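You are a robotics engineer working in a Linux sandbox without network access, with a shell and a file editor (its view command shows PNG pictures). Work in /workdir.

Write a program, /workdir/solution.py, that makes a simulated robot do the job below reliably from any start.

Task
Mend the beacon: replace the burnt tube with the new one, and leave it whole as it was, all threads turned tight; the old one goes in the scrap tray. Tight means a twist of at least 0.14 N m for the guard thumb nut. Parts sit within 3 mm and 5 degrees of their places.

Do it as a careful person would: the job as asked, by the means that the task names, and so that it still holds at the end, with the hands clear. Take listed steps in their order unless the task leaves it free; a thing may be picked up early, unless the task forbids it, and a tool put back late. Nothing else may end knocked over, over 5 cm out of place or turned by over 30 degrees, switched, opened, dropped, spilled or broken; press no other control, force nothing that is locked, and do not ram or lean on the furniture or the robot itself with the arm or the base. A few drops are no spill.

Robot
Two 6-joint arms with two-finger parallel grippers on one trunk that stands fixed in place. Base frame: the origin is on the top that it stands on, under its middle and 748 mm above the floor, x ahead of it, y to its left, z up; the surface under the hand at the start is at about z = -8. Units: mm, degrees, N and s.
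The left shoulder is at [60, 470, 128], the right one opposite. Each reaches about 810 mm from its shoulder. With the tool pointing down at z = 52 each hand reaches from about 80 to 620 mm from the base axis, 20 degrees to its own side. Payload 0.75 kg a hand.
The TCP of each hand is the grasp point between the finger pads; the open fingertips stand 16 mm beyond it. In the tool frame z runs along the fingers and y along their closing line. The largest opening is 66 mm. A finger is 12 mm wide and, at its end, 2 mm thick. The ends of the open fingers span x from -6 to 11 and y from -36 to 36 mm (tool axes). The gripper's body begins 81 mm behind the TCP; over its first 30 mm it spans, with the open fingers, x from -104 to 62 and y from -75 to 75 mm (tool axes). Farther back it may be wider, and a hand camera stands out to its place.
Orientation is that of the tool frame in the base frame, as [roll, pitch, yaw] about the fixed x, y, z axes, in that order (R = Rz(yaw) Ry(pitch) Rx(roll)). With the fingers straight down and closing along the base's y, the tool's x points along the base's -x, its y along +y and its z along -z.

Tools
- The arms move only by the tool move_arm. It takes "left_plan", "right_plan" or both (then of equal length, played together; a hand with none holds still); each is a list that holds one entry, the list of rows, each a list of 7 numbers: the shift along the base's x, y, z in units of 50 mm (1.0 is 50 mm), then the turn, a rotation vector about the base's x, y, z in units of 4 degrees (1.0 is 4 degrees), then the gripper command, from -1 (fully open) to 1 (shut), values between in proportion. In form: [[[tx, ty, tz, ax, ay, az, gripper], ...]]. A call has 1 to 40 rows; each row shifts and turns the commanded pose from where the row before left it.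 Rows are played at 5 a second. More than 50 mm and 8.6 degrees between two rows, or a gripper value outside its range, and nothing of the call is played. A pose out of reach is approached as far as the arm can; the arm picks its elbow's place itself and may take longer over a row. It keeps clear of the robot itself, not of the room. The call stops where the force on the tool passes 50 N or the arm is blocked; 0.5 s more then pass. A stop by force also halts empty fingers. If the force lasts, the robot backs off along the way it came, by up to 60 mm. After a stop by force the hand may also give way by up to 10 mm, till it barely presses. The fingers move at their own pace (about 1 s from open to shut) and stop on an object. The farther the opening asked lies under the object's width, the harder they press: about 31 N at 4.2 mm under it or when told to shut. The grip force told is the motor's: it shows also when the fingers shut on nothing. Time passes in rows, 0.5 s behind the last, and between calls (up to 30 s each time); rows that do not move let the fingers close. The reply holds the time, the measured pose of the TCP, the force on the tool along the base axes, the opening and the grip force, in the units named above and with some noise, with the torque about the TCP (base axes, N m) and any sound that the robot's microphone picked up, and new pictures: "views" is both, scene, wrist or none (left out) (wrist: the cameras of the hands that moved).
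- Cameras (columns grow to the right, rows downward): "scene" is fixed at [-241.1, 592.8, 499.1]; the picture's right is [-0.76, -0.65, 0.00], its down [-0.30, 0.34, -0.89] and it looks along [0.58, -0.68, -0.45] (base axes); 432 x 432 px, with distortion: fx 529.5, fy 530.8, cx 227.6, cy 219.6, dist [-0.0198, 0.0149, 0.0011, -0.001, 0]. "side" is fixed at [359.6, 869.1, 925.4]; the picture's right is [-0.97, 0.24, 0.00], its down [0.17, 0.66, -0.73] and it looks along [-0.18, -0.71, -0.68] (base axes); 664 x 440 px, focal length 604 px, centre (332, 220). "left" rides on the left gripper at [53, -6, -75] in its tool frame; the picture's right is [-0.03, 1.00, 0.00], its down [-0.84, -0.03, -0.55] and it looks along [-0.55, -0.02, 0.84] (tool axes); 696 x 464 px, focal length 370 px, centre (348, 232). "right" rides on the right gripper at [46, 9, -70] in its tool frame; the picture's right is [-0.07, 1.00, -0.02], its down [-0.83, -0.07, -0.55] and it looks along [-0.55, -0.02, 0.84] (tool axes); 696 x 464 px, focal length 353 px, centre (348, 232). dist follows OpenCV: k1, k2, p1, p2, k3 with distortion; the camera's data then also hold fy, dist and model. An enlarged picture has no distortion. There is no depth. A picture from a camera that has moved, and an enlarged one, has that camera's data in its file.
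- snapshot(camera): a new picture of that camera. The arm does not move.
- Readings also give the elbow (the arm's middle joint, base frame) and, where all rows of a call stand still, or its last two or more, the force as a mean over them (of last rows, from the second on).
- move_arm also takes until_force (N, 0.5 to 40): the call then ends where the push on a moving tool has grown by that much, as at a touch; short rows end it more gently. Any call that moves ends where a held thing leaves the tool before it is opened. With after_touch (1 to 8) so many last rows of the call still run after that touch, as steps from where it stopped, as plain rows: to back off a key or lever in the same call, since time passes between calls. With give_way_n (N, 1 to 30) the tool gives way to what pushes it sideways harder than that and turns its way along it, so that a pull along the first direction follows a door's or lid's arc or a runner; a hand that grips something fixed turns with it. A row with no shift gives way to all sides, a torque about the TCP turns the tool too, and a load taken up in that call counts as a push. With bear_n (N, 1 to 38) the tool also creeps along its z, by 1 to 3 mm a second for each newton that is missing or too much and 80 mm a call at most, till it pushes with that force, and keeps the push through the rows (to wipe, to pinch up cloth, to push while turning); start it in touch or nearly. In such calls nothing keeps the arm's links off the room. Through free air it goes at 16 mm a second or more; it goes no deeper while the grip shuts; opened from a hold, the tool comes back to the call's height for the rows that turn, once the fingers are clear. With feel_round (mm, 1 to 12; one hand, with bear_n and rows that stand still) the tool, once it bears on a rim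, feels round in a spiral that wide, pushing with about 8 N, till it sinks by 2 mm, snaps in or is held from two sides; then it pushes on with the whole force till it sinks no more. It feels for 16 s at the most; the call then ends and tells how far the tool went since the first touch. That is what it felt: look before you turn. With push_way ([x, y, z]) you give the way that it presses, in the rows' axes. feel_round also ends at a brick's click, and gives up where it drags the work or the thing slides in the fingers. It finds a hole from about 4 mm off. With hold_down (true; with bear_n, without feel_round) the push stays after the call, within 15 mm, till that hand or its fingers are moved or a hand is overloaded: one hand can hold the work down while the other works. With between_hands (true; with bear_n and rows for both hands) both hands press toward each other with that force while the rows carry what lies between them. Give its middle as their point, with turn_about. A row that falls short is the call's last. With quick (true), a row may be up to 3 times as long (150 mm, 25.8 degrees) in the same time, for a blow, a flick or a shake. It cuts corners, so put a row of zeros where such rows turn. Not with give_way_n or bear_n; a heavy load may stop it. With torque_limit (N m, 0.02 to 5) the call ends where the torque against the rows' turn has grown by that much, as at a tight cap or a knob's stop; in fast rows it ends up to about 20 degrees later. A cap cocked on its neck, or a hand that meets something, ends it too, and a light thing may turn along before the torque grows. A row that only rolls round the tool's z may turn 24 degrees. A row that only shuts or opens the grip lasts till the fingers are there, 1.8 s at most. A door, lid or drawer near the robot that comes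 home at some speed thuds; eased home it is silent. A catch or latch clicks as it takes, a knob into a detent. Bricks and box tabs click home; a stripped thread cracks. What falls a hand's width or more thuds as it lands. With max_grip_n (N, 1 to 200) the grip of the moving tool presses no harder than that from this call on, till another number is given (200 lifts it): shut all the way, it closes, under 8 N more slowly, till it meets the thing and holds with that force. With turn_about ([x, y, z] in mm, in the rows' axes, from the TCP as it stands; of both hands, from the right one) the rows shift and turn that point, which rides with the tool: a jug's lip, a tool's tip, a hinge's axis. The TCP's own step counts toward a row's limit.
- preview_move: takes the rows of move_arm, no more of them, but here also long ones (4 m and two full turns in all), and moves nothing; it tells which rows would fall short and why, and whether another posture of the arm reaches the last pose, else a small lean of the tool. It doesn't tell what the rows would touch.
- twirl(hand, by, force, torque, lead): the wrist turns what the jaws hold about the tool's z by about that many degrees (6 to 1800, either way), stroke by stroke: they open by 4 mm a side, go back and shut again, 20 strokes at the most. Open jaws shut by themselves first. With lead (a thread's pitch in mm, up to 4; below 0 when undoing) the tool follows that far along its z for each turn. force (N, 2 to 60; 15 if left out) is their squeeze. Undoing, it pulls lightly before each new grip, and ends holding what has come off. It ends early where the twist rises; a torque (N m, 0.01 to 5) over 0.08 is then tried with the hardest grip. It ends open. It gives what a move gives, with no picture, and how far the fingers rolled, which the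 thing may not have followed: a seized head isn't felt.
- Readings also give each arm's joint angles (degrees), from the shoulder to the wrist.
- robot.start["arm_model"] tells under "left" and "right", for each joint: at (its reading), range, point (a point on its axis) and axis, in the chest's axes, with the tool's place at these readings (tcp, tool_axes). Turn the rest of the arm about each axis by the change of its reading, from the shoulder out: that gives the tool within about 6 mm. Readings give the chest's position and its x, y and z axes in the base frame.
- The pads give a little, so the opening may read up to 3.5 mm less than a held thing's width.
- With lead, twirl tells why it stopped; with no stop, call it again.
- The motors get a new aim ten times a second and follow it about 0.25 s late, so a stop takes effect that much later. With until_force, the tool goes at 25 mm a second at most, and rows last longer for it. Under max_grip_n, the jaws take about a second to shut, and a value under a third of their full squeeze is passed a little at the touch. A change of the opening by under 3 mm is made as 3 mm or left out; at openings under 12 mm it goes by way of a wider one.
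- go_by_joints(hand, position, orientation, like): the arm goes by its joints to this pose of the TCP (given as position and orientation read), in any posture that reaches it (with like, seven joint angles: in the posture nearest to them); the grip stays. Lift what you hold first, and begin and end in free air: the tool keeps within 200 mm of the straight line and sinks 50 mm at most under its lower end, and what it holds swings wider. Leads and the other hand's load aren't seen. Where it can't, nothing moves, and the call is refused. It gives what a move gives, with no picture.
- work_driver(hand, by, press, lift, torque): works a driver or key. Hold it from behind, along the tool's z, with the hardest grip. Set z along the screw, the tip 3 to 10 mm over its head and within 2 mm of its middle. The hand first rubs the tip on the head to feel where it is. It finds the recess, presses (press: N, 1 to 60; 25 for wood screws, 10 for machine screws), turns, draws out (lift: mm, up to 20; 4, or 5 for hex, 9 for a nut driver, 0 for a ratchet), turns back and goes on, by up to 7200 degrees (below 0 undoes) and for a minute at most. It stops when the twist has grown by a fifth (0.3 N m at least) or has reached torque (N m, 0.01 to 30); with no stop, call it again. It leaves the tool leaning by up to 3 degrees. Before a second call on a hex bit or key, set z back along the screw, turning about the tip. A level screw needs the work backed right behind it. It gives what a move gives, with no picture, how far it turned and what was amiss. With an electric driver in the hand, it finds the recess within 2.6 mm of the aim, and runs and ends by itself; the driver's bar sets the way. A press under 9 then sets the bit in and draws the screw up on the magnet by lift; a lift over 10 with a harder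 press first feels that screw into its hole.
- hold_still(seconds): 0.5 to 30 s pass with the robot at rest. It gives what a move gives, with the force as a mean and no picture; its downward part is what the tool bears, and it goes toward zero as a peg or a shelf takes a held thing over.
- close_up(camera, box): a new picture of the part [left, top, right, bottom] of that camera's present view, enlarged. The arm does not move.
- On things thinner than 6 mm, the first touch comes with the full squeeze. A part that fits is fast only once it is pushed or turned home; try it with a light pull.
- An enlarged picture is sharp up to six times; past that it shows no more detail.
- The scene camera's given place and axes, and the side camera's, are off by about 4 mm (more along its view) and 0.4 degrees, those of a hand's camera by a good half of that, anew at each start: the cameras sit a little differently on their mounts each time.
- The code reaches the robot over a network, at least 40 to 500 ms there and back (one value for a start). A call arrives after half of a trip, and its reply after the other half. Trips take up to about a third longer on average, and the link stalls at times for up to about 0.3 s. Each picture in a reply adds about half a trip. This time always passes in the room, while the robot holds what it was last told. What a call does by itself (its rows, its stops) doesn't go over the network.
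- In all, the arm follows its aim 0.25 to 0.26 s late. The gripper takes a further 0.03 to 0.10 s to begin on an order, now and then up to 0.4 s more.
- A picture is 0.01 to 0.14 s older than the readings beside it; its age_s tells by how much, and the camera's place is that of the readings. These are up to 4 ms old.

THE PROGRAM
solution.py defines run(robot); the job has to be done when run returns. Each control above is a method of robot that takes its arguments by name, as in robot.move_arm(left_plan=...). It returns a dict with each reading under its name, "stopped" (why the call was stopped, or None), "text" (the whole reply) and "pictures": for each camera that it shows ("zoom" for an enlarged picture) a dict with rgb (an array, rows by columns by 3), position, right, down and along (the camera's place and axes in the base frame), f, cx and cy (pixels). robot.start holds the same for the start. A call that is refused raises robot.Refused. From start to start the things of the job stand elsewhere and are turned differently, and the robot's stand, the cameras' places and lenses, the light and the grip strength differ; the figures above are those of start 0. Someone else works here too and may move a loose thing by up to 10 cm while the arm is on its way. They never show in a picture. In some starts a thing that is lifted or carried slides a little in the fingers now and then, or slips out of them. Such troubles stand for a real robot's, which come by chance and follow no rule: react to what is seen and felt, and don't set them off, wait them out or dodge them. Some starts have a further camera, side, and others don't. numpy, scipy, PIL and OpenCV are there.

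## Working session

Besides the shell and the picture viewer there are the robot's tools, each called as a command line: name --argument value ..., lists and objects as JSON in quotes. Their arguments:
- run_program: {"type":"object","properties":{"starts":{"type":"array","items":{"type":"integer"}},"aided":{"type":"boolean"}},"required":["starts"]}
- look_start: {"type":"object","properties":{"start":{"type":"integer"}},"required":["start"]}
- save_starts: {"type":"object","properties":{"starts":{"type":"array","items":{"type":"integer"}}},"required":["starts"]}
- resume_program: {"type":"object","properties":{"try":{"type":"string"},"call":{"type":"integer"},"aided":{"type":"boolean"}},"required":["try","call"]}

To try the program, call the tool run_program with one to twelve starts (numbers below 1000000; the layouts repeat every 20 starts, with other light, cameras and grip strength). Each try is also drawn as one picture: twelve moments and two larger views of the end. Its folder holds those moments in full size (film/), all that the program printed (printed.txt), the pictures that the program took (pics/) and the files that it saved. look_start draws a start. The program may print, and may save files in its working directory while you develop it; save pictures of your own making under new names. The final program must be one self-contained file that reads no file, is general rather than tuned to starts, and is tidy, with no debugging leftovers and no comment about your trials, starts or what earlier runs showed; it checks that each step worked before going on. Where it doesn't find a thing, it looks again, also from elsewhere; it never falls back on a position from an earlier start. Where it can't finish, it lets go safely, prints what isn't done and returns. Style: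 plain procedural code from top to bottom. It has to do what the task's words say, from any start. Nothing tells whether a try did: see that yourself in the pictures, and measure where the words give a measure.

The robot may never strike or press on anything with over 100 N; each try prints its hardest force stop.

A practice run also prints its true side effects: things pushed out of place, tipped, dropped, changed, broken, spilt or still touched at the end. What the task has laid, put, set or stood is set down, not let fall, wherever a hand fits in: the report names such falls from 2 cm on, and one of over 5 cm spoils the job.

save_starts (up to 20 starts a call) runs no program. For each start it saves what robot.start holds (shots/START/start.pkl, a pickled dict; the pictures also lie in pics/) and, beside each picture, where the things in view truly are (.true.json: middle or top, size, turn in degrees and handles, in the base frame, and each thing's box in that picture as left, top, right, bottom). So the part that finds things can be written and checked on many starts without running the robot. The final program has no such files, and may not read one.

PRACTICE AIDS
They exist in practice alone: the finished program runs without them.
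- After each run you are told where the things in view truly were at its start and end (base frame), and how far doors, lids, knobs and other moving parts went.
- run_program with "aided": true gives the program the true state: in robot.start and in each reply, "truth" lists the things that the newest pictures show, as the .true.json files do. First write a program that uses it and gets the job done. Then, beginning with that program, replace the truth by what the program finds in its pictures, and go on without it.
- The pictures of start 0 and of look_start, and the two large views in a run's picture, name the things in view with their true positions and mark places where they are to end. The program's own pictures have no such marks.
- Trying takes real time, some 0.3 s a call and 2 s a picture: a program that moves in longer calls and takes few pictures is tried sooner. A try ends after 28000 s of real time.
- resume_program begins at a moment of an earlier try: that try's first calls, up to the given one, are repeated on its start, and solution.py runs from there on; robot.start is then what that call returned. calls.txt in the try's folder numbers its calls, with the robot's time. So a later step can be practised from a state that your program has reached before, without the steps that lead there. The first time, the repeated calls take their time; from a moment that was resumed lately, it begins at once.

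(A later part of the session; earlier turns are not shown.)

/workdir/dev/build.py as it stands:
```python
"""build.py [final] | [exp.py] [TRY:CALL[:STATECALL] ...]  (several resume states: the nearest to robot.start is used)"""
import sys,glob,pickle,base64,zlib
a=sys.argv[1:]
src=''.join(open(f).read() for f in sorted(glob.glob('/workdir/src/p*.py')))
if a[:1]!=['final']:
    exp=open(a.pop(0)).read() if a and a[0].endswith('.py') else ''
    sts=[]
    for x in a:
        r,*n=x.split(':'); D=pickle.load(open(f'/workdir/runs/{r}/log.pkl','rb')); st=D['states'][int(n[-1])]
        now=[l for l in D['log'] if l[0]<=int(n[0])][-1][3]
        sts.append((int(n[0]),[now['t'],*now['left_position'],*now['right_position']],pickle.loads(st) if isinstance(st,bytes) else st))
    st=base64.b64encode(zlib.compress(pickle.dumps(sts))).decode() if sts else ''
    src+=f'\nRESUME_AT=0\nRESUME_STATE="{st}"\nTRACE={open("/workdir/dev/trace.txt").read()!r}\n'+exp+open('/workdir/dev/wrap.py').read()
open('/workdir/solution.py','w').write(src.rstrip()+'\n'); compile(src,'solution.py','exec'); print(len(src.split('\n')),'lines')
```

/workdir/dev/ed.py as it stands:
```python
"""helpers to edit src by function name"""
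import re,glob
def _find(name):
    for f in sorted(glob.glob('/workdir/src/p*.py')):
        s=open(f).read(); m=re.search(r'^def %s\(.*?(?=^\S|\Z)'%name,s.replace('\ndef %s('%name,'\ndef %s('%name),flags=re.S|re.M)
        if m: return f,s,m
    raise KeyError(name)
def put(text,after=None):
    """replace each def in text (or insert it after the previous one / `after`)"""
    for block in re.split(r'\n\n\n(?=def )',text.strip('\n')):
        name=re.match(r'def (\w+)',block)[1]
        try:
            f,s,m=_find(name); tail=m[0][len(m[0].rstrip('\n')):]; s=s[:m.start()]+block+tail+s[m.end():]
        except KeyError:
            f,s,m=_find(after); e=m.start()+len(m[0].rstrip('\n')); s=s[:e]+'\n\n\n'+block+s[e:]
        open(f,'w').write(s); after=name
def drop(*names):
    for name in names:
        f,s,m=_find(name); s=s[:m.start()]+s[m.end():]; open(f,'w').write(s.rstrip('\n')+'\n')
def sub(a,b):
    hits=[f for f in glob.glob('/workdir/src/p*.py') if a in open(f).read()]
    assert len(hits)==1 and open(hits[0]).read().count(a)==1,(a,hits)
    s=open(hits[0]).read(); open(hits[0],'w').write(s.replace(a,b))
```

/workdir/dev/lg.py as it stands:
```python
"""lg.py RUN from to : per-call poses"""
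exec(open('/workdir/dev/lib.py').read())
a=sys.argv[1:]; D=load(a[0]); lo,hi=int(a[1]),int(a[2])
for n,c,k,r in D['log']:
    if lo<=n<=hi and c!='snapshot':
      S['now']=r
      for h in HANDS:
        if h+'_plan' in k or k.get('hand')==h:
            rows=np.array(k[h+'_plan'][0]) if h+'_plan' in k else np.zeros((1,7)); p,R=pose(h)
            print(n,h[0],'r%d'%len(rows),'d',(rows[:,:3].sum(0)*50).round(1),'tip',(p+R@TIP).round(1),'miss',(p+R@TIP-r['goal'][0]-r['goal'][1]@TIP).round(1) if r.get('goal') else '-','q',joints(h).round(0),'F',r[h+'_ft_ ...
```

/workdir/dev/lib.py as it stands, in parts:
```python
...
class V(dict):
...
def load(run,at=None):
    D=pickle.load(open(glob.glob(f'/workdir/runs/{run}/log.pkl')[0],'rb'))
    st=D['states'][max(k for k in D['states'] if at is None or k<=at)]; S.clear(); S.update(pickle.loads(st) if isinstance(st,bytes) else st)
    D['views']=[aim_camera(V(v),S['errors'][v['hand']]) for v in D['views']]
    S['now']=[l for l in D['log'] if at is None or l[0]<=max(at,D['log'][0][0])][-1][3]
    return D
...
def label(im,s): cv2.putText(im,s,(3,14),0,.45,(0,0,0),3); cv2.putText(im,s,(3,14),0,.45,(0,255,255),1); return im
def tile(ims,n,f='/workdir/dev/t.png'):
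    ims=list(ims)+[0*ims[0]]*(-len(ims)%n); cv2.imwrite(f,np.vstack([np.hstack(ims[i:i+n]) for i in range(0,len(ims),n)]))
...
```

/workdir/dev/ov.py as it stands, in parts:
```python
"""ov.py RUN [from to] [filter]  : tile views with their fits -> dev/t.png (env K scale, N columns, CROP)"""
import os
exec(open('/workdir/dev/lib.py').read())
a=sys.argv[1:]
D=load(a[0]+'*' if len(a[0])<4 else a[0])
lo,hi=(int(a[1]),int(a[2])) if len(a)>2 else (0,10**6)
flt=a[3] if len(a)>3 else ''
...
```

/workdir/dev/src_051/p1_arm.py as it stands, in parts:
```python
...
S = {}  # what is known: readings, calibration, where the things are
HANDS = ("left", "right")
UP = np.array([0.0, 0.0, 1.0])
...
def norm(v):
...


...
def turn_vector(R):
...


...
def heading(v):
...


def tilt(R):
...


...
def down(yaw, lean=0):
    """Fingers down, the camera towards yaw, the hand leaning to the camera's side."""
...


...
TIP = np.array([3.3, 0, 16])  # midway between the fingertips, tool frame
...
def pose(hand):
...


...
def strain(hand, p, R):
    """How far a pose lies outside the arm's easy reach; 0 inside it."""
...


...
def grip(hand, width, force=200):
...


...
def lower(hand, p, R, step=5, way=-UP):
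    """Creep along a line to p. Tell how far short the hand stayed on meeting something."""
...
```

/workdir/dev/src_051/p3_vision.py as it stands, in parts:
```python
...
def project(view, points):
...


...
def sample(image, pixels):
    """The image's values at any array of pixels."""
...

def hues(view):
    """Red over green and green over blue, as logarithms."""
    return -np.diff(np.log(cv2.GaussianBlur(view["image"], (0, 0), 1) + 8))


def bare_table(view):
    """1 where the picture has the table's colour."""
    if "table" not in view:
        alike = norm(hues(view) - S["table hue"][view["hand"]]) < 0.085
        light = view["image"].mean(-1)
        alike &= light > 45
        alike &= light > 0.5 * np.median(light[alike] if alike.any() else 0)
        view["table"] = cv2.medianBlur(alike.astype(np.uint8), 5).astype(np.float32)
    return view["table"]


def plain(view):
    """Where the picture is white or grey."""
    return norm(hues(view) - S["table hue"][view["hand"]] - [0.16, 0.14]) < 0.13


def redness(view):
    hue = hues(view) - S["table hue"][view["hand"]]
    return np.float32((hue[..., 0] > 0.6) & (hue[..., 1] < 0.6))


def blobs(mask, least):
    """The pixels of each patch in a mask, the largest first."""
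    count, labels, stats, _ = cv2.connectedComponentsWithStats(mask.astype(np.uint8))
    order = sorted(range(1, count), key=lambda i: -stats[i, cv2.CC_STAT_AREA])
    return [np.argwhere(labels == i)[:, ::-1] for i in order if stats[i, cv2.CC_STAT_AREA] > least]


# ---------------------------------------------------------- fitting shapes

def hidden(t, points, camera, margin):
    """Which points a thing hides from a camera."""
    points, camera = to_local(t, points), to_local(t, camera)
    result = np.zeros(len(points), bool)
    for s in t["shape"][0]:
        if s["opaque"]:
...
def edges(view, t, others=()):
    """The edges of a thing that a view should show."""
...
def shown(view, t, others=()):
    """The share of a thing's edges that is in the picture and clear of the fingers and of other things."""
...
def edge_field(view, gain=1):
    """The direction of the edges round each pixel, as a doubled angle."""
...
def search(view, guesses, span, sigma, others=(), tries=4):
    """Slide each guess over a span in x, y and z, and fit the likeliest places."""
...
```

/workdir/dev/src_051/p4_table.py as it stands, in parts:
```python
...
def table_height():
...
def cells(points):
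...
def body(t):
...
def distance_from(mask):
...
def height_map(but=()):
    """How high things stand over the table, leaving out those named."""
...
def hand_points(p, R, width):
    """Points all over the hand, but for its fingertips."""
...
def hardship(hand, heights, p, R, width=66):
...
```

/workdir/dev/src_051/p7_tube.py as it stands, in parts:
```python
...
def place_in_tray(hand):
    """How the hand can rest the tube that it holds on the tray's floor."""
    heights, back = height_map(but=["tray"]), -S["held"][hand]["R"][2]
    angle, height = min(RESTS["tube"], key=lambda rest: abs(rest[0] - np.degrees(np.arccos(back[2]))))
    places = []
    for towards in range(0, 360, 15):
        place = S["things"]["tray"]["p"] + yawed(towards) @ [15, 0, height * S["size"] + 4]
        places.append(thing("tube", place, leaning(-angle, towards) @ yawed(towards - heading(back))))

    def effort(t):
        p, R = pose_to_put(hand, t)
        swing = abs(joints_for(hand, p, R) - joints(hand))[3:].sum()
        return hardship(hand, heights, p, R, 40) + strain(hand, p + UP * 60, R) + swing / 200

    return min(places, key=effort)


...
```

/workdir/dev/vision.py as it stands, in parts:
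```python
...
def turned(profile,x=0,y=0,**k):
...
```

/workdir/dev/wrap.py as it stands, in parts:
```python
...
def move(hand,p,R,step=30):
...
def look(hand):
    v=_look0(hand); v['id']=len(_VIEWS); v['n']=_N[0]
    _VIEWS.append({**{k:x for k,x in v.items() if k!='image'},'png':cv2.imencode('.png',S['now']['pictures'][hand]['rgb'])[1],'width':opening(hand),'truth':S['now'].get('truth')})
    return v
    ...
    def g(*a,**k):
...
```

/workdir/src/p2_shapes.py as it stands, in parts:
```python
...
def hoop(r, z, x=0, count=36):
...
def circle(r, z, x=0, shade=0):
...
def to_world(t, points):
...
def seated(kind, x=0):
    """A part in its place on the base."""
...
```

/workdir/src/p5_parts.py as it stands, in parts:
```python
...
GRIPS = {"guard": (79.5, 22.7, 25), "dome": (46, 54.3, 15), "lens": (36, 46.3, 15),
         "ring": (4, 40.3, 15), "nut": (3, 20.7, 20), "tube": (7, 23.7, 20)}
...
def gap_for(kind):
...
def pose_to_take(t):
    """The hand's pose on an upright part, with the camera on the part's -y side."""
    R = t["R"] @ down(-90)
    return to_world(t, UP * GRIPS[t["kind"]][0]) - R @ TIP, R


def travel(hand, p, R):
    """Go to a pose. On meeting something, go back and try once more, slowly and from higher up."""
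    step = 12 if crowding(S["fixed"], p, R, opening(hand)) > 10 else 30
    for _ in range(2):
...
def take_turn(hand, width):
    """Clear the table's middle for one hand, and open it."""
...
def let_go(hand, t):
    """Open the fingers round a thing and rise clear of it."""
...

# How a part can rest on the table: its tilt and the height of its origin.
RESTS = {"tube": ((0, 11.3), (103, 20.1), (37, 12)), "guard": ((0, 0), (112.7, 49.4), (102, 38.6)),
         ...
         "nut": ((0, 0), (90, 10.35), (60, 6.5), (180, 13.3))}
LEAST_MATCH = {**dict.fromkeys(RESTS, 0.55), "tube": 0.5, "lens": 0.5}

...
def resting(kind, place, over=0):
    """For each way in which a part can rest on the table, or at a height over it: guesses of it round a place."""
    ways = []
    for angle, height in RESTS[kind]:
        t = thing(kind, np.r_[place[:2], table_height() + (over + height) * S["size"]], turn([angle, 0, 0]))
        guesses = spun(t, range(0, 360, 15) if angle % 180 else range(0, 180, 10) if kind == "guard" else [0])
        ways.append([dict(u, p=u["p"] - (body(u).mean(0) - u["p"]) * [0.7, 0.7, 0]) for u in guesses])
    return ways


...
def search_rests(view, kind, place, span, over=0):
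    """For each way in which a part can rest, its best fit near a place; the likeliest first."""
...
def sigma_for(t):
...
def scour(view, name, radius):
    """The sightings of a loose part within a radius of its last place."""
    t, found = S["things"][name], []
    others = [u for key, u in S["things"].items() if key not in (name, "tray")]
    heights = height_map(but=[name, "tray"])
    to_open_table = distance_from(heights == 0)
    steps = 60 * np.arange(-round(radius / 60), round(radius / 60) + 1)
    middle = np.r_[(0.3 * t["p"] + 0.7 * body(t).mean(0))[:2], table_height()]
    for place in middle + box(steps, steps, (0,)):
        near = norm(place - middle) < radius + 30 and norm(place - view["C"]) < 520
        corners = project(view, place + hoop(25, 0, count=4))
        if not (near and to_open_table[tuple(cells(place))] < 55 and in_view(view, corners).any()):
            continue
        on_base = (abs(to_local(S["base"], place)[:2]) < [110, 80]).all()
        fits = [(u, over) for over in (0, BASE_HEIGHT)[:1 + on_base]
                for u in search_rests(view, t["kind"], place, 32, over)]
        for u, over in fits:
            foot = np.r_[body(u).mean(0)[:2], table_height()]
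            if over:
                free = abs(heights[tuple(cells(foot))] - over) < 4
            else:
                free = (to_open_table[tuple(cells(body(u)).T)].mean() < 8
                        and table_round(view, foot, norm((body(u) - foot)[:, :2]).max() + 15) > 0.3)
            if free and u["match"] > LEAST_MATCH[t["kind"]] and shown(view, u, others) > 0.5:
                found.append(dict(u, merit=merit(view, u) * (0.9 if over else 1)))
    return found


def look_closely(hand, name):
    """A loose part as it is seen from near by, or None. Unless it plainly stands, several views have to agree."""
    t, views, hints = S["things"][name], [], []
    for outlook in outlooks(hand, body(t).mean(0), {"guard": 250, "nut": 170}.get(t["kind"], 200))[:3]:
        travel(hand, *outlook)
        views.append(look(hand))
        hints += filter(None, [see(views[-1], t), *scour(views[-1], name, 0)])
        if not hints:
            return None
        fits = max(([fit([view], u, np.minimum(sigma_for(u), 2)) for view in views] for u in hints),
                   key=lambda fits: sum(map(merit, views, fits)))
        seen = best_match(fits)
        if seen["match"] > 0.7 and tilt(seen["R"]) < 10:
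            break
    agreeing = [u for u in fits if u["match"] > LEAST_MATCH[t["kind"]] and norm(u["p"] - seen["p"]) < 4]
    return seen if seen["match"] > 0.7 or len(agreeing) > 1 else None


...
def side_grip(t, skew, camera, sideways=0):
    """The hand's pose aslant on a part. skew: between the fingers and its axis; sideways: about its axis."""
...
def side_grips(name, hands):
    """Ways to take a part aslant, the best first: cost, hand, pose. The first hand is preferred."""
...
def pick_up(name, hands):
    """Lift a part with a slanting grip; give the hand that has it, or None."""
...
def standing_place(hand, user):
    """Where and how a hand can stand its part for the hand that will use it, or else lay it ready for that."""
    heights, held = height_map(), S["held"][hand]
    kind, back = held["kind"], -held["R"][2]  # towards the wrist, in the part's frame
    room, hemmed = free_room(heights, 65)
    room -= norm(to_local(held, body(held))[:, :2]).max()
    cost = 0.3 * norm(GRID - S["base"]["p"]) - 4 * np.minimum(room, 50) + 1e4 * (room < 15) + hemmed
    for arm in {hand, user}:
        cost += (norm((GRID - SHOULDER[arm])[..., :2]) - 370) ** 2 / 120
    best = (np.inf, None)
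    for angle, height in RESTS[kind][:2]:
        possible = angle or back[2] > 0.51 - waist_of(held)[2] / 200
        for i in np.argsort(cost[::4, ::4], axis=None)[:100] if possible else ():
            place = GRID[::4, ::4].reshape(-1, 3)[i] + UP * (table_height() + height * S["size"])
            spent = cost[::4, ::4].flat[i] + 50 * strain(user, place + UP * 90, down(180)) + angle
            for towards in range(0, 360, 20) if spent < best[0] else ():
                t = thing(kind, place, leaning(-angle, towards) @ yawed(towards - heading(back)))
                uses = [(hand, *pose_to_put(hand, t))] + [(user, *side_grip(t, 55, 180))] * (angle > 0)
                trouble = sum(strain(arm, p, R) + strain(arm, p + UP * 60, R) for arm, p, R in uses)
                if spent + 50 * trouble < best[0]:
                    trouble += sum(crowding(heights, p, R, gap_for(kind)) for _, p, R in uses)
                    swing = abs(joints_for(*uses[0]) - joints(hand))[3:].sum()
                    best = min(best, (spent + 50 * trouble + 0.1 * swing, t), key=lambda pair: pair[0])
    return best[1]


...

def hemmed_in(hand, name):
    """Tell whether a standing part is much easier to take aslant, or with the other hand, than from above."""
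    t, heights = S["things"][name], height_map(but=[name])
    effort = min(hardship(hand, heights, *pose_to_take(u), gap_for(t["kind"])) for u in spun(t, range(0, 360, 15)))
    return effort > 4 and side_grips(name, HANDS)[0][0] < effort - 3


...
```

```bash
cd /workdir && python dev/lg.py 052_start107 392 404 | cut -c1-150;  python dev/lg.py 052_start91 350 358 | cut -c1-150; K=0.55 N=3 python dev/ov.py 052_start107 385 417
```

```text
392 r r2 d [ -6.8  -3.7 -17.5] tip [203.1 -52.4  44.3] miss [-1.5  0.1 -2.2] q [ 63.  38.  75.  18.  73. -26.] F [0.9, 0.8, 2.7] T -0.02 w 29.1 0.1  
394 r r1 d [8.1 4.5 5.5] tip [205.4 -50.8  45.5] miss [-0.9  1.   1.2] q [ 63.  38.  75.  18.  73. -27.] F [-3.3, -7.4, 0.0] T -0.06 w 29.1 0.0  
395 r r2 d [ -0.   -6.4 -17.1] tip [207.2 -53.7  33.8] miss [ 0.9 -1.8  0.3] q [ 63.  39.  76.  17.  72. -28.] F [0.6, 1.5, 2.0] T -0.03 w 29.1 0.1  
396 r r1 d [ -1.6   2.2 -11.8] tip [206.7 -52.2  23.5] miss [ 0.4 -0.3  1.6] q [ 63.  40.  76.  18.  70. -29.] F [1.0, 0.5, 7.5] T 0.08 w 29.2 0.6  
397 r r1 d [ -0.3   0.2 -12. ] tip [207.  -52.2  23. ] miss [ 0.7 -0.3 11.5] q [ 62.  40.  76.  19.  70. -29.] F [2.0, -4.4, 21.6] T 0.29 w 29.9 3.4  
398 r r1 d [ -3.9  -2.8 -10.2] tip [207.1 -52.   22.7] miss [ 0.8 -0.1 11.4] q [ 62.  40.  77.  19.  70. -30.] F [3.3, -6.0, 33.0] T 0.38 w 30.3 4.4  
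399 r r2 d [ 4.8  8.5 20.8] tip [207.  -52.3  23.2] miss [ 0.6 -0.5  5.5] q [ 63.  40.  76.  18.  70. -28.] F [-4.1, -12.2, 10.4] T 0.11 w 29.6 2.1  
400 r r1 d [-4.8 -4.8 -8.3] tip [206.8 -51.9  23.2] miss [ 0.5 -0.   4.9] q [ 63.  40.  77.  19.  70. -29.] F [1.8, -6.1, 17.3] T 0.12 w 29.6 1.9  
401 r r2 d [ 5.   1.9 15.5] tip [206.8 -52.1  23.2] miss - q [ 62.  40.  77.  19.  70. -29.] F [0.6, -2.1, 4.6] T 0.11 w 29.1 0.1  
402 r r2 d [0. 0. 0.] tip [206.8 -52.1  23.2] miss - q [ 62.  40.  77.  19.  70. -29.] F [0.2, -2.6, 4.1] T 0.11 w 29.2 1.1  
403 r r3 d [ 0.9  2.1 18.2] tip [206.7 -52.5  29.6] miss [-0.1 -0.4 -5.6] q [ 62.  40.  76.  19.  72. -28.] F [-0.3, -0.3, -3.3] T 0.04 w 29.1 0.1  
404 r r2 d [-0.9 -0.1 17.4] tip [205.8 -53.5  46.7] miss [-0.9 -1.4 -0.2] q [ 62.  38.  75.  19.  73. -27.] F [-0.2, -0.7, -3.4] T -0.01 w 29.1 0.1  
350 l r2 d [0. 0. 0.] tip [296.2 177.8  75.3] miss - q [-51.  19.  96.   0.  66.  58.] F [-0.3, -0.8, 1.0] T 0.1 w 29.0 0.0  
351 l r2 d [ 2.3 -2.8 25.8] tip [296.8 177.2  92.3] miss [ 0.5 -0.6 -0.5] q [-51.  18.  94.   0.  69.  58.] F [-0.8, -0.2, -2.5] T 0.1 w 29.0 0.1  
352 l r11 d [-17.5  -9.   -2.8] tip [291.  164.4  99.3] miss [0.5 0.3 1.8] q [-71.  12. 109.  42.  57.  80.] F [1.6, -5.8, -1.3] T 0.11 w 29.0 0.1  
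353 l r3 d [  0.4   0.6 -57.3] tip [291.4 159.2  72.8] miss [ 0.9 -4.9 25.4] q [-72.  15. 112.  48.  51.  72.] F [-0.3, 0.3, 2.0] T -0.21 w 29.0 0.0 s
354 l r3 d [ 2.1  4.8 31.8] tip [290.7 164.9  97.4] miss [-0.2  0.4 -1.9] q [-71.  12. 109.  42.  57.  80.] F [-0.9, 0.2, -3.0] T 0.0 w 29.0 0.0  
355 l r3 d [-0.9  1.7 50. ] tip [291.  164.5 148.6] miss [ 0.3 -0.4  1.2] q [-71.   8. 103.  38.  65.  88.] F [-0.3, -0.7, -3.7] T 0.02 w 29.0 0.0  
356 l r6 d [ -4.6  -1.  -61.4] tip [290.4 163.7  97.8] miss [-0.  -0.4 -0.1] q [-71.  12. 109.  42.  57.  80.] F [-0.6, -0.2, 1.5] T -0.04 w 29.0 0.1 
357 l r5 d [  3.5   2.9 -50. ] tip [291.7 158.3  72.7] miss [ 1.2 -5.8 25.3] q [-72.  15. 112.  48.  51.  72.] F [0.4, 1.6, 3.2] T -0.08 w 29.0 0.1 st
358 l r3 d [ 1.2  4.9 30.4] tip [289.6 164.5  96.7] miss [-0.8  0.8 -1.1] q [-71.  13. 109.  42.  57.  80.] F [0.1, -0.3, -3.6] T 0.04 w 29.0 0.0  
8
```

View /workdir/dev/t.png

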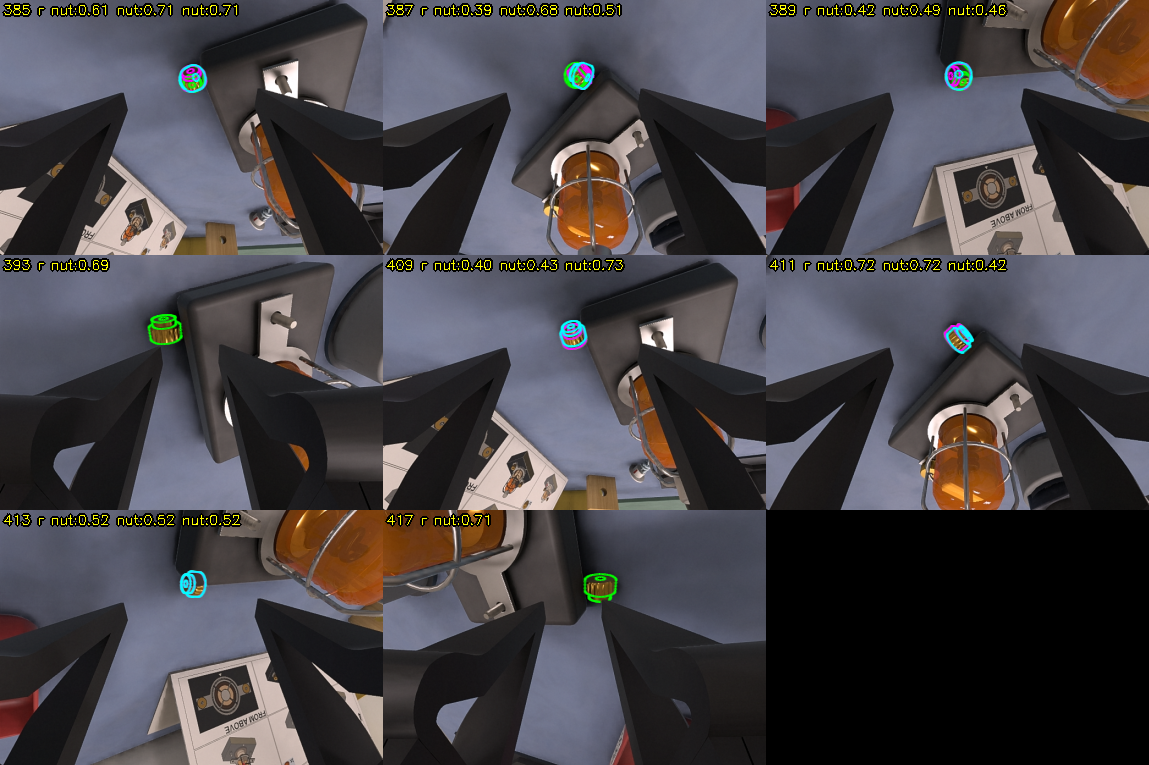

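```bash
cd /workdir && for s in 81 86; do echo == $s; n=$(grep "MARK screw_on" runs/052_start$s/say.txt | tail -1 | sed 's/\[\([0-9]*\) .*/\1/'); python dev/tl.py 052_start$s $n | grep -v MARK | head -42; done
```

```text
== 81
[423 777s] take_off(right first nut 60) -> None
[423 777s] choose_stance(60) -> right
[451 804s] sink(right [255.82 -81.75 58.83] A) -> True
[458 812s] sight_on_beacon(right nut 60) -> <nut [254.6 -79.7 38.1] yaw -60.7 tilt 0.3 m 0.77> | T [254, -82, 52] 180
[458 812s] put_on(right first nut 60) -> None
[461 815s] sight_on_beacon(right nut 60) -> <nut [254.9 -80.1 37.9] yaw -60.7 tilt 0.2 m 0.77> | T [254, -82, 52] 180
[474 826s] choose_stance(60) -> right
[477 830s] sight_on_beacon(right nut 60) -> <nut [254.5 -80. 38.2] yaw -60.9 tilt 0.2 m 0.74> | T [254, -82, 52] 180
[491 842s] choose_stance(60) -> right
[494 845s] sight_on_beacon(right nut 60) -> <nut [253.6 -80.5 38. ] yaw -61.3 tilt 0.2 m 0.78> | T [253, -83, 52] 180
[507 857s] choose_stance(60) -> right
[510 860s] sight_on_beacon(right nut 60) -> <nut [253.6 -80.7 38.1] yaw -61.3 tilt 0.2 m 0.82> | T [253, -83, 52] 180
[530 881s] real 2388.7237498760223 cpu 505.881244874
== 86
[551 1040s] take_off(right first nut 60) -> None
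[551 1040s] choose_stance(60) -> right
[580 1078s] ! stopped in row 2 (right hand): it sank and bears again, or is held fro [0.0, -0.02]
[581 1078s] sink(right [170.74 57.97 54.17] A) -> True
[588 1087s] sight_on_beacon(right nut 60) -> <nut [171. 65.2 35.8] yaw -92.6 tilt 0.2 m 0.81> | T [168, 64, 51] 180
[588 1087s] put_on(right first nut 60) -> None
[591 1090s] sight_on_beacon(right nut 60) -> <nut [171.2 65.4 35.5] yaw -92.6 tilt 0.3 m 0.79> | T [168, 64, 51] 180
[631 1186s] spin(right 1) -> 1.53
[640 1201s] wrench(right 1 0.24) -> 0.18
[649 1217s] wrench(right 1 0.24) -> 0.32
[656 1230s] ! stopped in row 4 (right hand): the torque grew by the amount asked; th [0.03, -0.17]
[657 1231s] wrench(right 1 0.24) -> inf
[667 1246s] wrench(right -1) -> 0.13
[676 1260s] wrench(right -1) -> 0.12
[725 1354s] spin(right 1) -> 1.65
[730 1360s] ! stopped in row 4 (right hand): the torque grew by the amount asked; th [-0.01, -0.14]
[731 1361s] wrench(right 1 0.24) -> inf
[754 1391s] wrench(right -1) -> 0.68
[763 1405s] wrench(right -1) -> 0.13
[772 1422s] spin(right 1) -> 5.55
[780 1433s] ! stopped in row 8 (right hand): the torque grew by the amount asked; th [0.02, -0.15]
[781 1434s] wrench(right 1 0.24) -> inf
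[792 1446s] choose_stance(60) -> left
[799 1460s] find_base(left) -> None
[802 1469s] sight_on_beacon(left nut 60) -> <nut [170.1 143.3 34.7] yaw -137.1 tilt 0.1 m 0.73> | T [166, 142, 46] 180
[818 1488s] ! stopped in row 15 (left hand): the torque grew by the amount asked; th [0.01, -0.02]
[828 1498s] spin(left 1) -> 2.07
[838 1508s] choose_stance(60) -> left
[843 1518s] find_base(left) -> None
[846 1526s] sight_on_beacon(left nut 60) -> <nut [214.6 189.8 33.2] yaw 148.1 tilt 0.4 m 0.82> | T [212, 187, 46] 180
[880 1584s] choose_stance(60) -> left
[884 1588s] sight_on_beacon(left nut 60) -> <nut [218.3 183.6 33.2] yaw 148.4 tilt 0.3 m 0.82> | T [216, 181, 46] 180
[913 1639s] real 3115.7019226551056 cpu 538.618984604
```

```bash
cd /workdir && cat > dev/t1.py <<'E'
exec(open('/workdir/dev/lib.py').read())
ims=[]; CASES=[]
for r in sorted(glob.glob('/workdir/runs/052_*')):
    r=r.split('/')[-1]; D=load(r)
    for v in D['views']:
        fs=[f for f in D['fits'] if f['view']==v['id'] and f['kind']=='nut']
        if not fs or not v['truth']: continue
        f=max(fs,key=lambda f:f['match']); c=f['p']+f['R'][:,2]*7
        ts=[t for t in v['truth'] if 'nut' in t['name'] and norm(t['centre']-c)<15 and t['centre'][2]<15]
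        if ts and norm(c-v['C'])<240 and 'measure_hold' not in f['who']:
            CASES.append((r,{k:x for k,x in v.items() if k not in('image','truth','table') and not isinstance(k,tuple)},c,ts[0]['tilt'],{k:S[k] for k in ('size','level','table hue')},norm(c-v['C'])))
pickle.dump(CASES,open('dev/nutcases.pkl','wb'))
import collections; print(collections.Counter((round(c[3]/10)*10) for c in CASES))
for r,v,c,tl,s,d in CASES:
    if tl>170 or tl<10 and len([i for i in ims if i[0]<10])<10 and v['n']%3==0:
        v=V(v); u=project(v,c); W=160; k=W/2/(18*v['f']/d); M=np.array([[k,0,W/2-u[0]*k],[0,k,W/2-u[1]*k]])
        ims.append((tl,label(cv2.warpAffine(v['rgb'],M,(W,W),flags=cv2.INTER_CUBIC)[:,:,::-1].copy(),'%s:%d T%d d%d'%(r[9:],v['n'],tl,d))))
ims.sort(key=lambda i:i[0]); tile([i[1] for i in ims],7)
E
python dev/t1.py
```

```text
Counter({90: 225, 0: 140, 180: 26, 60: 3})
```

View /workdir/dev/t.png

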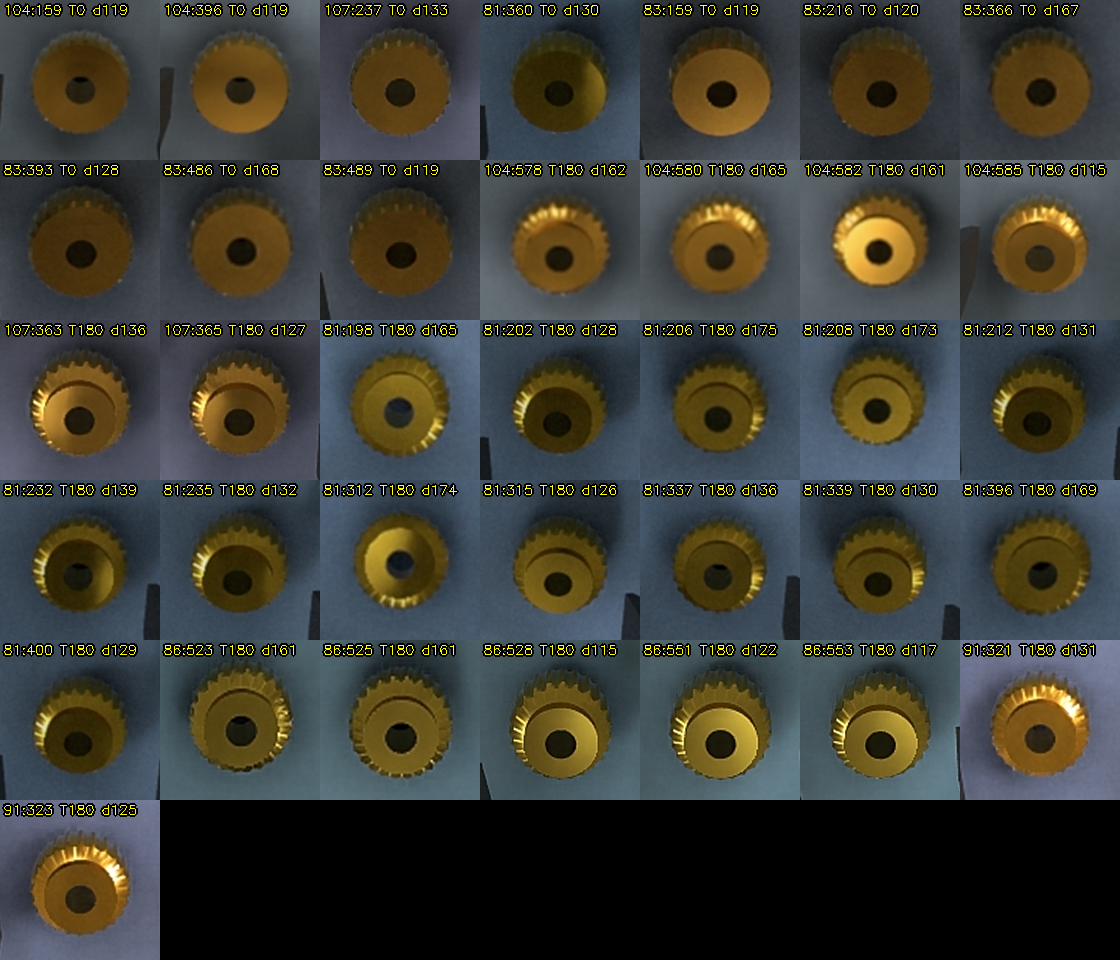

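```bash
cd /workdir && cat > dev/t2.py <<'E'
exec(open('/workdir/dev/lib.py').read())
C=pickle.load(open('dev/nutcases.pkl','rb')); out={0:[],90:[],180:[],60:[]}
for i,(r,v,c,tl,s,d) in enumerate(C):
    tl=round(tl/10)*10
    if tl==90 and i%4: continue
    S.update(s); v=V(v)
    fits=[search(v,g,[8,8,0],sigma_for(g[0])) for g in resting('nut',c)]
    t=fits[0]; px=project(v,to_world(t,hoop(7.3,13.3)))
    ok=~hidden(v['fingers'],to_world(t,hoop(7.3,13.3)),v['C'],1)
    rough=norm(sample(edge_field(v),px))[ok].mean()
    out[tl].append([rough]+[f['match'] for f in fits])
for k,a in out.items():
    a=np.array(a); print(k,len(a)); print(np.percentile(a,[0,5,50,95,100],axis=0).T)
E
python dev/t2.py
```

```text
0 140
[[0.01 0.01 0.04 0.28 0.4 ]
 [0.59 0.71 0.81 0.93 1.  ]
 [0.37 0.44 0.52 0.67 0.77]
 [0.52 0.58 0.68 0.83 0.88]
 [0.27 0.3  0.39 0.47 0.53]]
90 57
[[0.33 0.34 0.41 0.48 0.52]
 [0.33 0.35 0.44 0.54 0.7 ]
 [0.49 0.63 0.78 0.87 0.89]
 [0.4  0.44 0.52 0.64 0.82]
 [0.36 0.4  0.47 0.54 0.57]]
180 26
[[0.22 0.23 0.29 0.45 0.59]
 [0.44 0.53 0.63 0.73 0.79]
 [0.47 0.48 0.54 0.63 0.65]
 [0.5  0.53 0.63 0.68 0.7 ]
 [0.51 0.54 0.68 0.76 0.88]]
60 3
[[0.34 0.34 0.42 0.42 0.42]
 [0.36 0.37 0.52 0.52 0.52]
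 [0.39 0.41 0.6  0.63 0.64]
 [0.75 0.75 0.82 0.87 0.87]
 [0.43 0.43 0.49 0.51 0.51]]
```

```bash
cd /workdir && cat > dev/t2.py <<'E'
exec(open('/workdir/dev/lib.py').read())
C=pickle.load(open('dev/nutcases.pkl','rb')); ims=[]
for i,(r,v,c,tl,s,d) in enumerate(C):
    if 10<tl<170: continue
    S.update(s); v=V(v); g=resting('nut',c)[0 if tl<10 else 3]
    t=search(v,g,[8,8,0],sigma_for(g[0])); px=project(v,to_world(t,hoop(7.3,13.3)))
    rough=norm(sample(edge_field(v),px)).mean()
    if tl<10 and rough>.15 or tl>170 and i%3==0:
        u=project(v,c); W=160; k=W/2/(18*v['f']/d); M=np.array([[k,0,W/2-u[0]*k],[0,k,W/2-u[1]*k]])
        im=cv2.warpAffine(v['rgb'],M,(W,W),flags=cv2.INTER_CUBIC)[:,:,::-1].copy()
        for q in project(v,edges(v,t)[:,:3]): cv2.circle(im,tuple(np.round(M@np.r_[q,1]).astype(int)),0,(0,255,0),-1)
        ims.append(label(im,'%s:%d r%.2f m%.2f'%(r[9:],v['n'],rough,t['match'])))
tile(ims,7)
E
python dev/t2.py
```

```text
(no output)
```

View /workdir/dev/t.png

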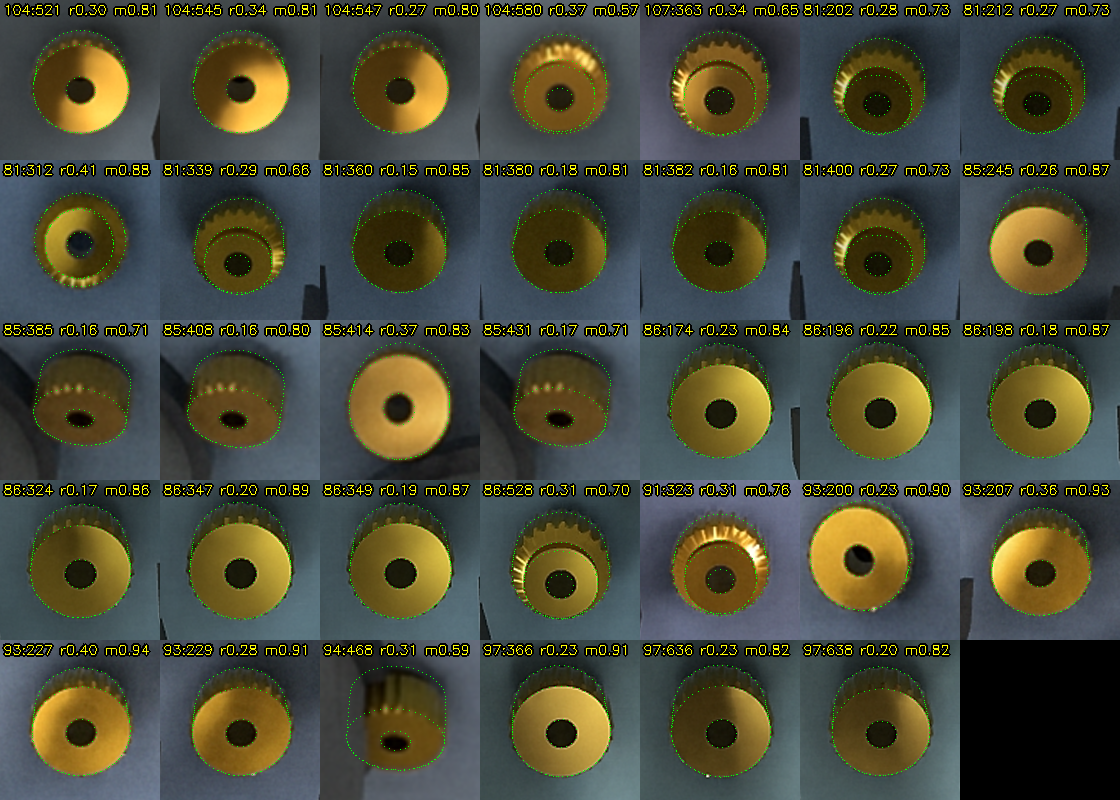

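```bash
cd /workdir && cat > dev/t1.py <<'E'
exec(open('/workdir/dev/lib.py').read())
D=load('052_start91',350)
for w in side_grips('first nut',HANDS)[:3]: print(round(w[0],2),w[1],w[2],w[3][:,2],w[3][:,0])
S['now']=[l for l in D['log'] if l[0]==353][0][3]
p,R=pose('left'); P=hand_points(p,R,29); H=height_map(); d=H[tuple(cells(P).T)]+table_height()-P[:,2]
for i in np.argsort(-d)[:4]: print(d[i].round(),P[i],(P[i]-p)@R)
print(S['base']['p'],table_height()); k=to_world(seated('guard'),UP*92); print('knob in tool',(k-p)@R)
im=cv2.applyColorMap(np.uint8(H.clip(0,200)),cv2.COLORMAP_JET); im=cv2.resize(im,None,fx=5,fy=5,interpolation=0)
for q in P: cv2.circle(im,tuple(int(x) for x in cells(q)[::-1]*5),2,(255,255,255),-1)
v=[v for v in D['views'] if v['n']<=349][-4]
cv2.imwrite('dev/t.png',np.hstack([im[250:714,550:1050],v['rgb'][:,:,::-1]]))
E
python dev/t1.py
```

```text
27.35 left [278.61 163.7   15.27] [ 0.57  0.02 -0.82] [0.82 0.03 0.57]
27.45 left [277.32 163.65  13.43] [ 0.71  0.02 -0.71] [0.71 0.02 0.71]
27.54 left [282.46 168.11  18.68] [ 0.01 -0.34 -0.94] [1.   0.03 0.  ]
-1.0 [220.23 139.77 114.85] [-29.    19.75 -60.  ]
-16.0 [174.9  184.42 130.  ] [ -55.  -25. -100.]
-17.0 [175.2  159.43 130.72] [ -55.    0. -100.]
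-17.0 [175.5  134.44 131.43] [ -55.   25. -100.]
[193.04 152.8   30.07] -3.158157113928066
knob in tool [-43.78   6.71 -85.36]
```

View /workdir/dev/t.png

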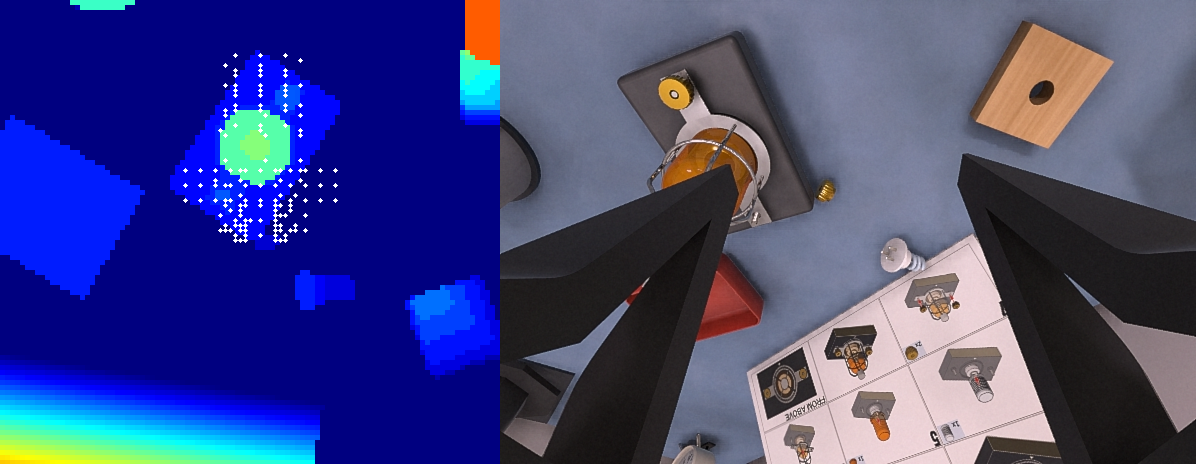

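```bash
cd /workdir && python - <<'E'
import sys; sys.path.insert(0,'dev')
from ed import *
s=open('src/p5_parts.py').read()
a=s.index('# How a part can rest on the table'); b=s.index('LEAST_MATCH =')
s=s[:a]+'''# How a part can rest on the table: its tilt, the height of its origin, and how much a match with that counts.
RESTS = {"tube": ((0, 11.3, 1), (103, 20.1, 1), (37, 12, 1)),
         "guard": ((0, 0, 1), (112.7, 49.4, 0.8), (102, 38.6, 0.8)),
         "dome": ((0, 0, 1), (95.7, 33.2, 0.8)),
         "lens": ((0, 0, 1), (90, 23.15, 0.8)),
         "ring": ((0, 0, 1), (87, 19.6, 0.8), (180, 15, 0.8)),
         "nut": ((0, 0, 1), (90, 10.35, 1), (60, 6.5, 0.85), (180, 13.3, 1.25))}
'''+s[b:]
open('src/p5_parts.py','w').write(s)
sub('"tube": 0.5, "lens": 0.5}','"tube": 0.5, "lens": 0.5, "nut": 0.5}')
sub('    for angle, height in RESTS[kind]:','    for angle, height, _ in RESTS[kind]:')
sub('    for angle, height in RESTS[kind][:2]:','    for angle, height, _ in RESTS[kind][:2]:')
sub('    angle, height = min(RESTS["tube"]','    angle, height, _ = min(RESTS["tube"]')
put('''
def hues(view):
    """Red over green and green over blue, as logarithms."""
    if "hues" not in view:
        view["hues"] = -np.diff(np.log(cv2.GaussianBlur(view["image"], (0, 0), 1) + 8))
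    return view["hues"]


def merit(view, t):
    """What a sighting is worth: less where it is partly hidden, rests in an unlikely way or lacks a nut's brass."""
    weight = min(RESTS[t["kind"]], key=lambda rest: abs(rest[0] - tilt(t["R"])))[2]
    if t["kind"] == "nut":
        hue = sample(hues(view), project(view, 0.7 * body(t) + 0.3 * body(t).mean(0))) - S["table hue"][view["hand"]]
        weight *= min(1, 0.5 + np.mean(hue[:, 1] > 0.5))
    return t["match"] * shown(view, t) ** 0.3 * weight


def crowding(heights, p, R, width):
    """0 where the hand has room to spare, growing as it comes near things or into them."""
    points = hand_points(p, R, width)
    total = 0
    for spread, weight in ((0, 1), (8, 0.3), (18, 0.05)):
        near = (points + hoop(spread, 0, count=6)[:, None]).reshape(-1, 3)
        depth = heights[tuple(cells(near).T)] + table_height() + 5 - near[:, 2]
        total += weight * (np.clip(depth.max(), 0, 20) + 40 * np.mean(depth > 20))
    return total


def side_grips(name, hands):
    """Ways to take a part aslant, the best first: cost, hand, pose. The first hand is preferred."""
    t, heights, ways = S["things"][name], height_map(but=[name]), []
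    gap, stood = gap_for(t["kind"]), resting(t["kind"], t["p"])[0][0]
    for skew in [(0, 17, 35), (45, 55, 70, 80, 90), (135,)][round(tilt(t["R"]) / 100)]:
        for camera in (180, 0):
            cannot_stand = crowding(0 * heights, *side_grip(stood, skew + 3, camera), gap) > 1
            for sideways in (0, 20, -20) if 10 < tilt(t["R"]) < 170 else range(0, 360, 30):
                p, R = side_grip(t, skew, camera, sideways)
                failures = sum(norm(p - at) < 20 and norm(turn_vector(R @ turned.T)) < 18 for at, turned in S["failed"])
                awkward = 1.5 * cannot_stand + abs(tilt(t["R"]) - skew) / 100 + 1.5 * abs(R[2, 1]) + 0.3 * (camera == 0)
                for hand in hands:
                    cost = hardship(hand, heights, p, R, gap) + strain(hand, p + UP * 50, R)
                    ways.append((cost + awkward + failures ** 2 + 0.3 * (hand != hands[0]), hand, p, R))
    return sorted(ways, key=lambda way: way[0])
''')
put('''
def draw_clear(name):
    """Take a nut that has rolled against something by its ends, and draw it into the open."""
    t, heights = S["things"][name], height_map(but=[name])
    middle, room = body(t).mean(0), distance_from(heights > 0)
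    turns = [down(heading(t["R"][:, 2]) + side, lean) for side in (90, -90) for lean in (0, 15, -15, 30, -30)]
    hand, p, R = min(((hand, middle - R @ TIP, R) for hand in HANDS for R in turns),
                     key=lambda way: hardship(way[0], heights, *way[1:], gap_for("nut")))
    aside = max(hoop(50, 0, count=12), key=lambda step: room[tuple(cells(middle + step))])
    take_turn(hand, gap_for("nut"))
    travel(hand, p + UP * 40, R)
    lower(hand, p, R, 8)
    grip(hand, 0, GRIPS["nut"][2])
    move(hand, p + aside + UP, R, 10)
    S["things"][name] = dict(t, p=t["p"] + aside)
    let_go(hand, t)
''',after='hemmed_in')
sub('''            return t
        try:
            hand = pick_up(name, hands)''','''            return t
        if t["kind"] == "nut" and side_grips(name, hands)[0][0] > 10:
            draw_clear(name)
            continue
        try:
            hand = pick_up(name, hands)''')
sub('''            if free and u["match"] > LEAST_MATCH[t["kind"]] and shown(view, u, others) > 0.5:''',
    '''            if free and u["match"] > LEAST_MATCH[t["kind"]] and shown(view, u, others) > 0.5 and merit(view, u) > 0.36:''')
E
sed -i "s/{k:x for k,x in v.items() if k!='image'}/{k:x for k,x in v.items() if k not in('image','hues')}/" dev/wrap.py
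cat > dev/t1.py <<'E'
exec(open('/workdir/dev/lib.py').read())
D=load('052_start91',350)
for kind in RESTS:
    st=resting(kind,np.array([200.,0,0]))[0][0]
    print(kind,{cam:[s for s in (0,17,35,45,55,70,80,90,135) if not crowding(0*height_map(),*side_grip(st,s+3,cam),gap_for(kind))>1][-1] for cam in (180,0)},[round(crowding(0*height_map(),*side_grip(st,s+3,cam),gap_for(kind)),1) for s,cam in ((45,0),(45,180),(55,180))])
for w in side_grips('first nut',HANDS)[:3]: print(round(w[0],2),w[1],w[2],w[3][:,2],w[3][:,0])
C=pickle.load(open('dev/nutcases.pkl','rb')); import collections; K=collections.Counter(); lo=[]
for i,(r,v,c,tl,s,d) in enumerate(C):
    tl=round(tl/10)*10
    if tl==90 and i%4: continue
    S.update(s); v=V(v); f=search_rests(v,'nut',c,8); K[tl,round(tilt(f[0]['R'])/30)*30]+=1; lo.append(merit(v,f[0]))
print(K,np.sort(lo)[:6])
E
python dev/t1.py; python dev/undef.py
```

```text
tube {180: 55, 0: 45} [np.float64(0.0), np.float64(0.0), np.float64(0.0)]
guard {180: 90, 0: 70} [np.float64(0.0), np.float64(0.0), np.float64(0.0)]
dome {180: 70, 0: 55} [np.float64(0.0), np.float64(0.0), np.float64(0.0)]
lens {180: 70, 0: 55} [np.float64(0.0), np.float64(0.0), np.float64(0.0)]
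ring {180: 45, 0: 45} [np.float64(0.8), np.float64(0.0), np.float64(1.5)]
nut {180: 45, 0: 35} [np.float64(2.1), np.float64(0.0), np.float64(2.8)]
27.54 left [282.46 168.11  18.68] [ 0.01 -0.34 -0.94] [1.   0.03 0.  ]
28.22 left [287.48 168.28  18.68] [ 0.01 -0.34 -0.94] [-1.   -0.03 -0.  ]
29.17 left [282.61 163.84  19.43] [ 0.  0. -1.] [1.   0.03 0.  ]
Counter({(0, 0): 134, (90, 90): 55, (180, 180): 25, (0, 60): 3, (0, 90): 3, (60, 60): 3, (90, 180): 2, (180, 0): 1}) [0.52 0.58 0.58 0.59 0.63 0.63]
unused ['bar', 'run']
long lines 0
```

```bash
cd /workdir && python - <<'E'
import sys; sys.path.insert(0,'dev')
from ed import *
sub('if seen["match"] > 0.7 and tilt(seen["R"]) < 10:','if seen["match"] > 0.8 and tilt(seen["R"]) < 10:')
E
python dev/build.py
```

```text
2271 lines
```

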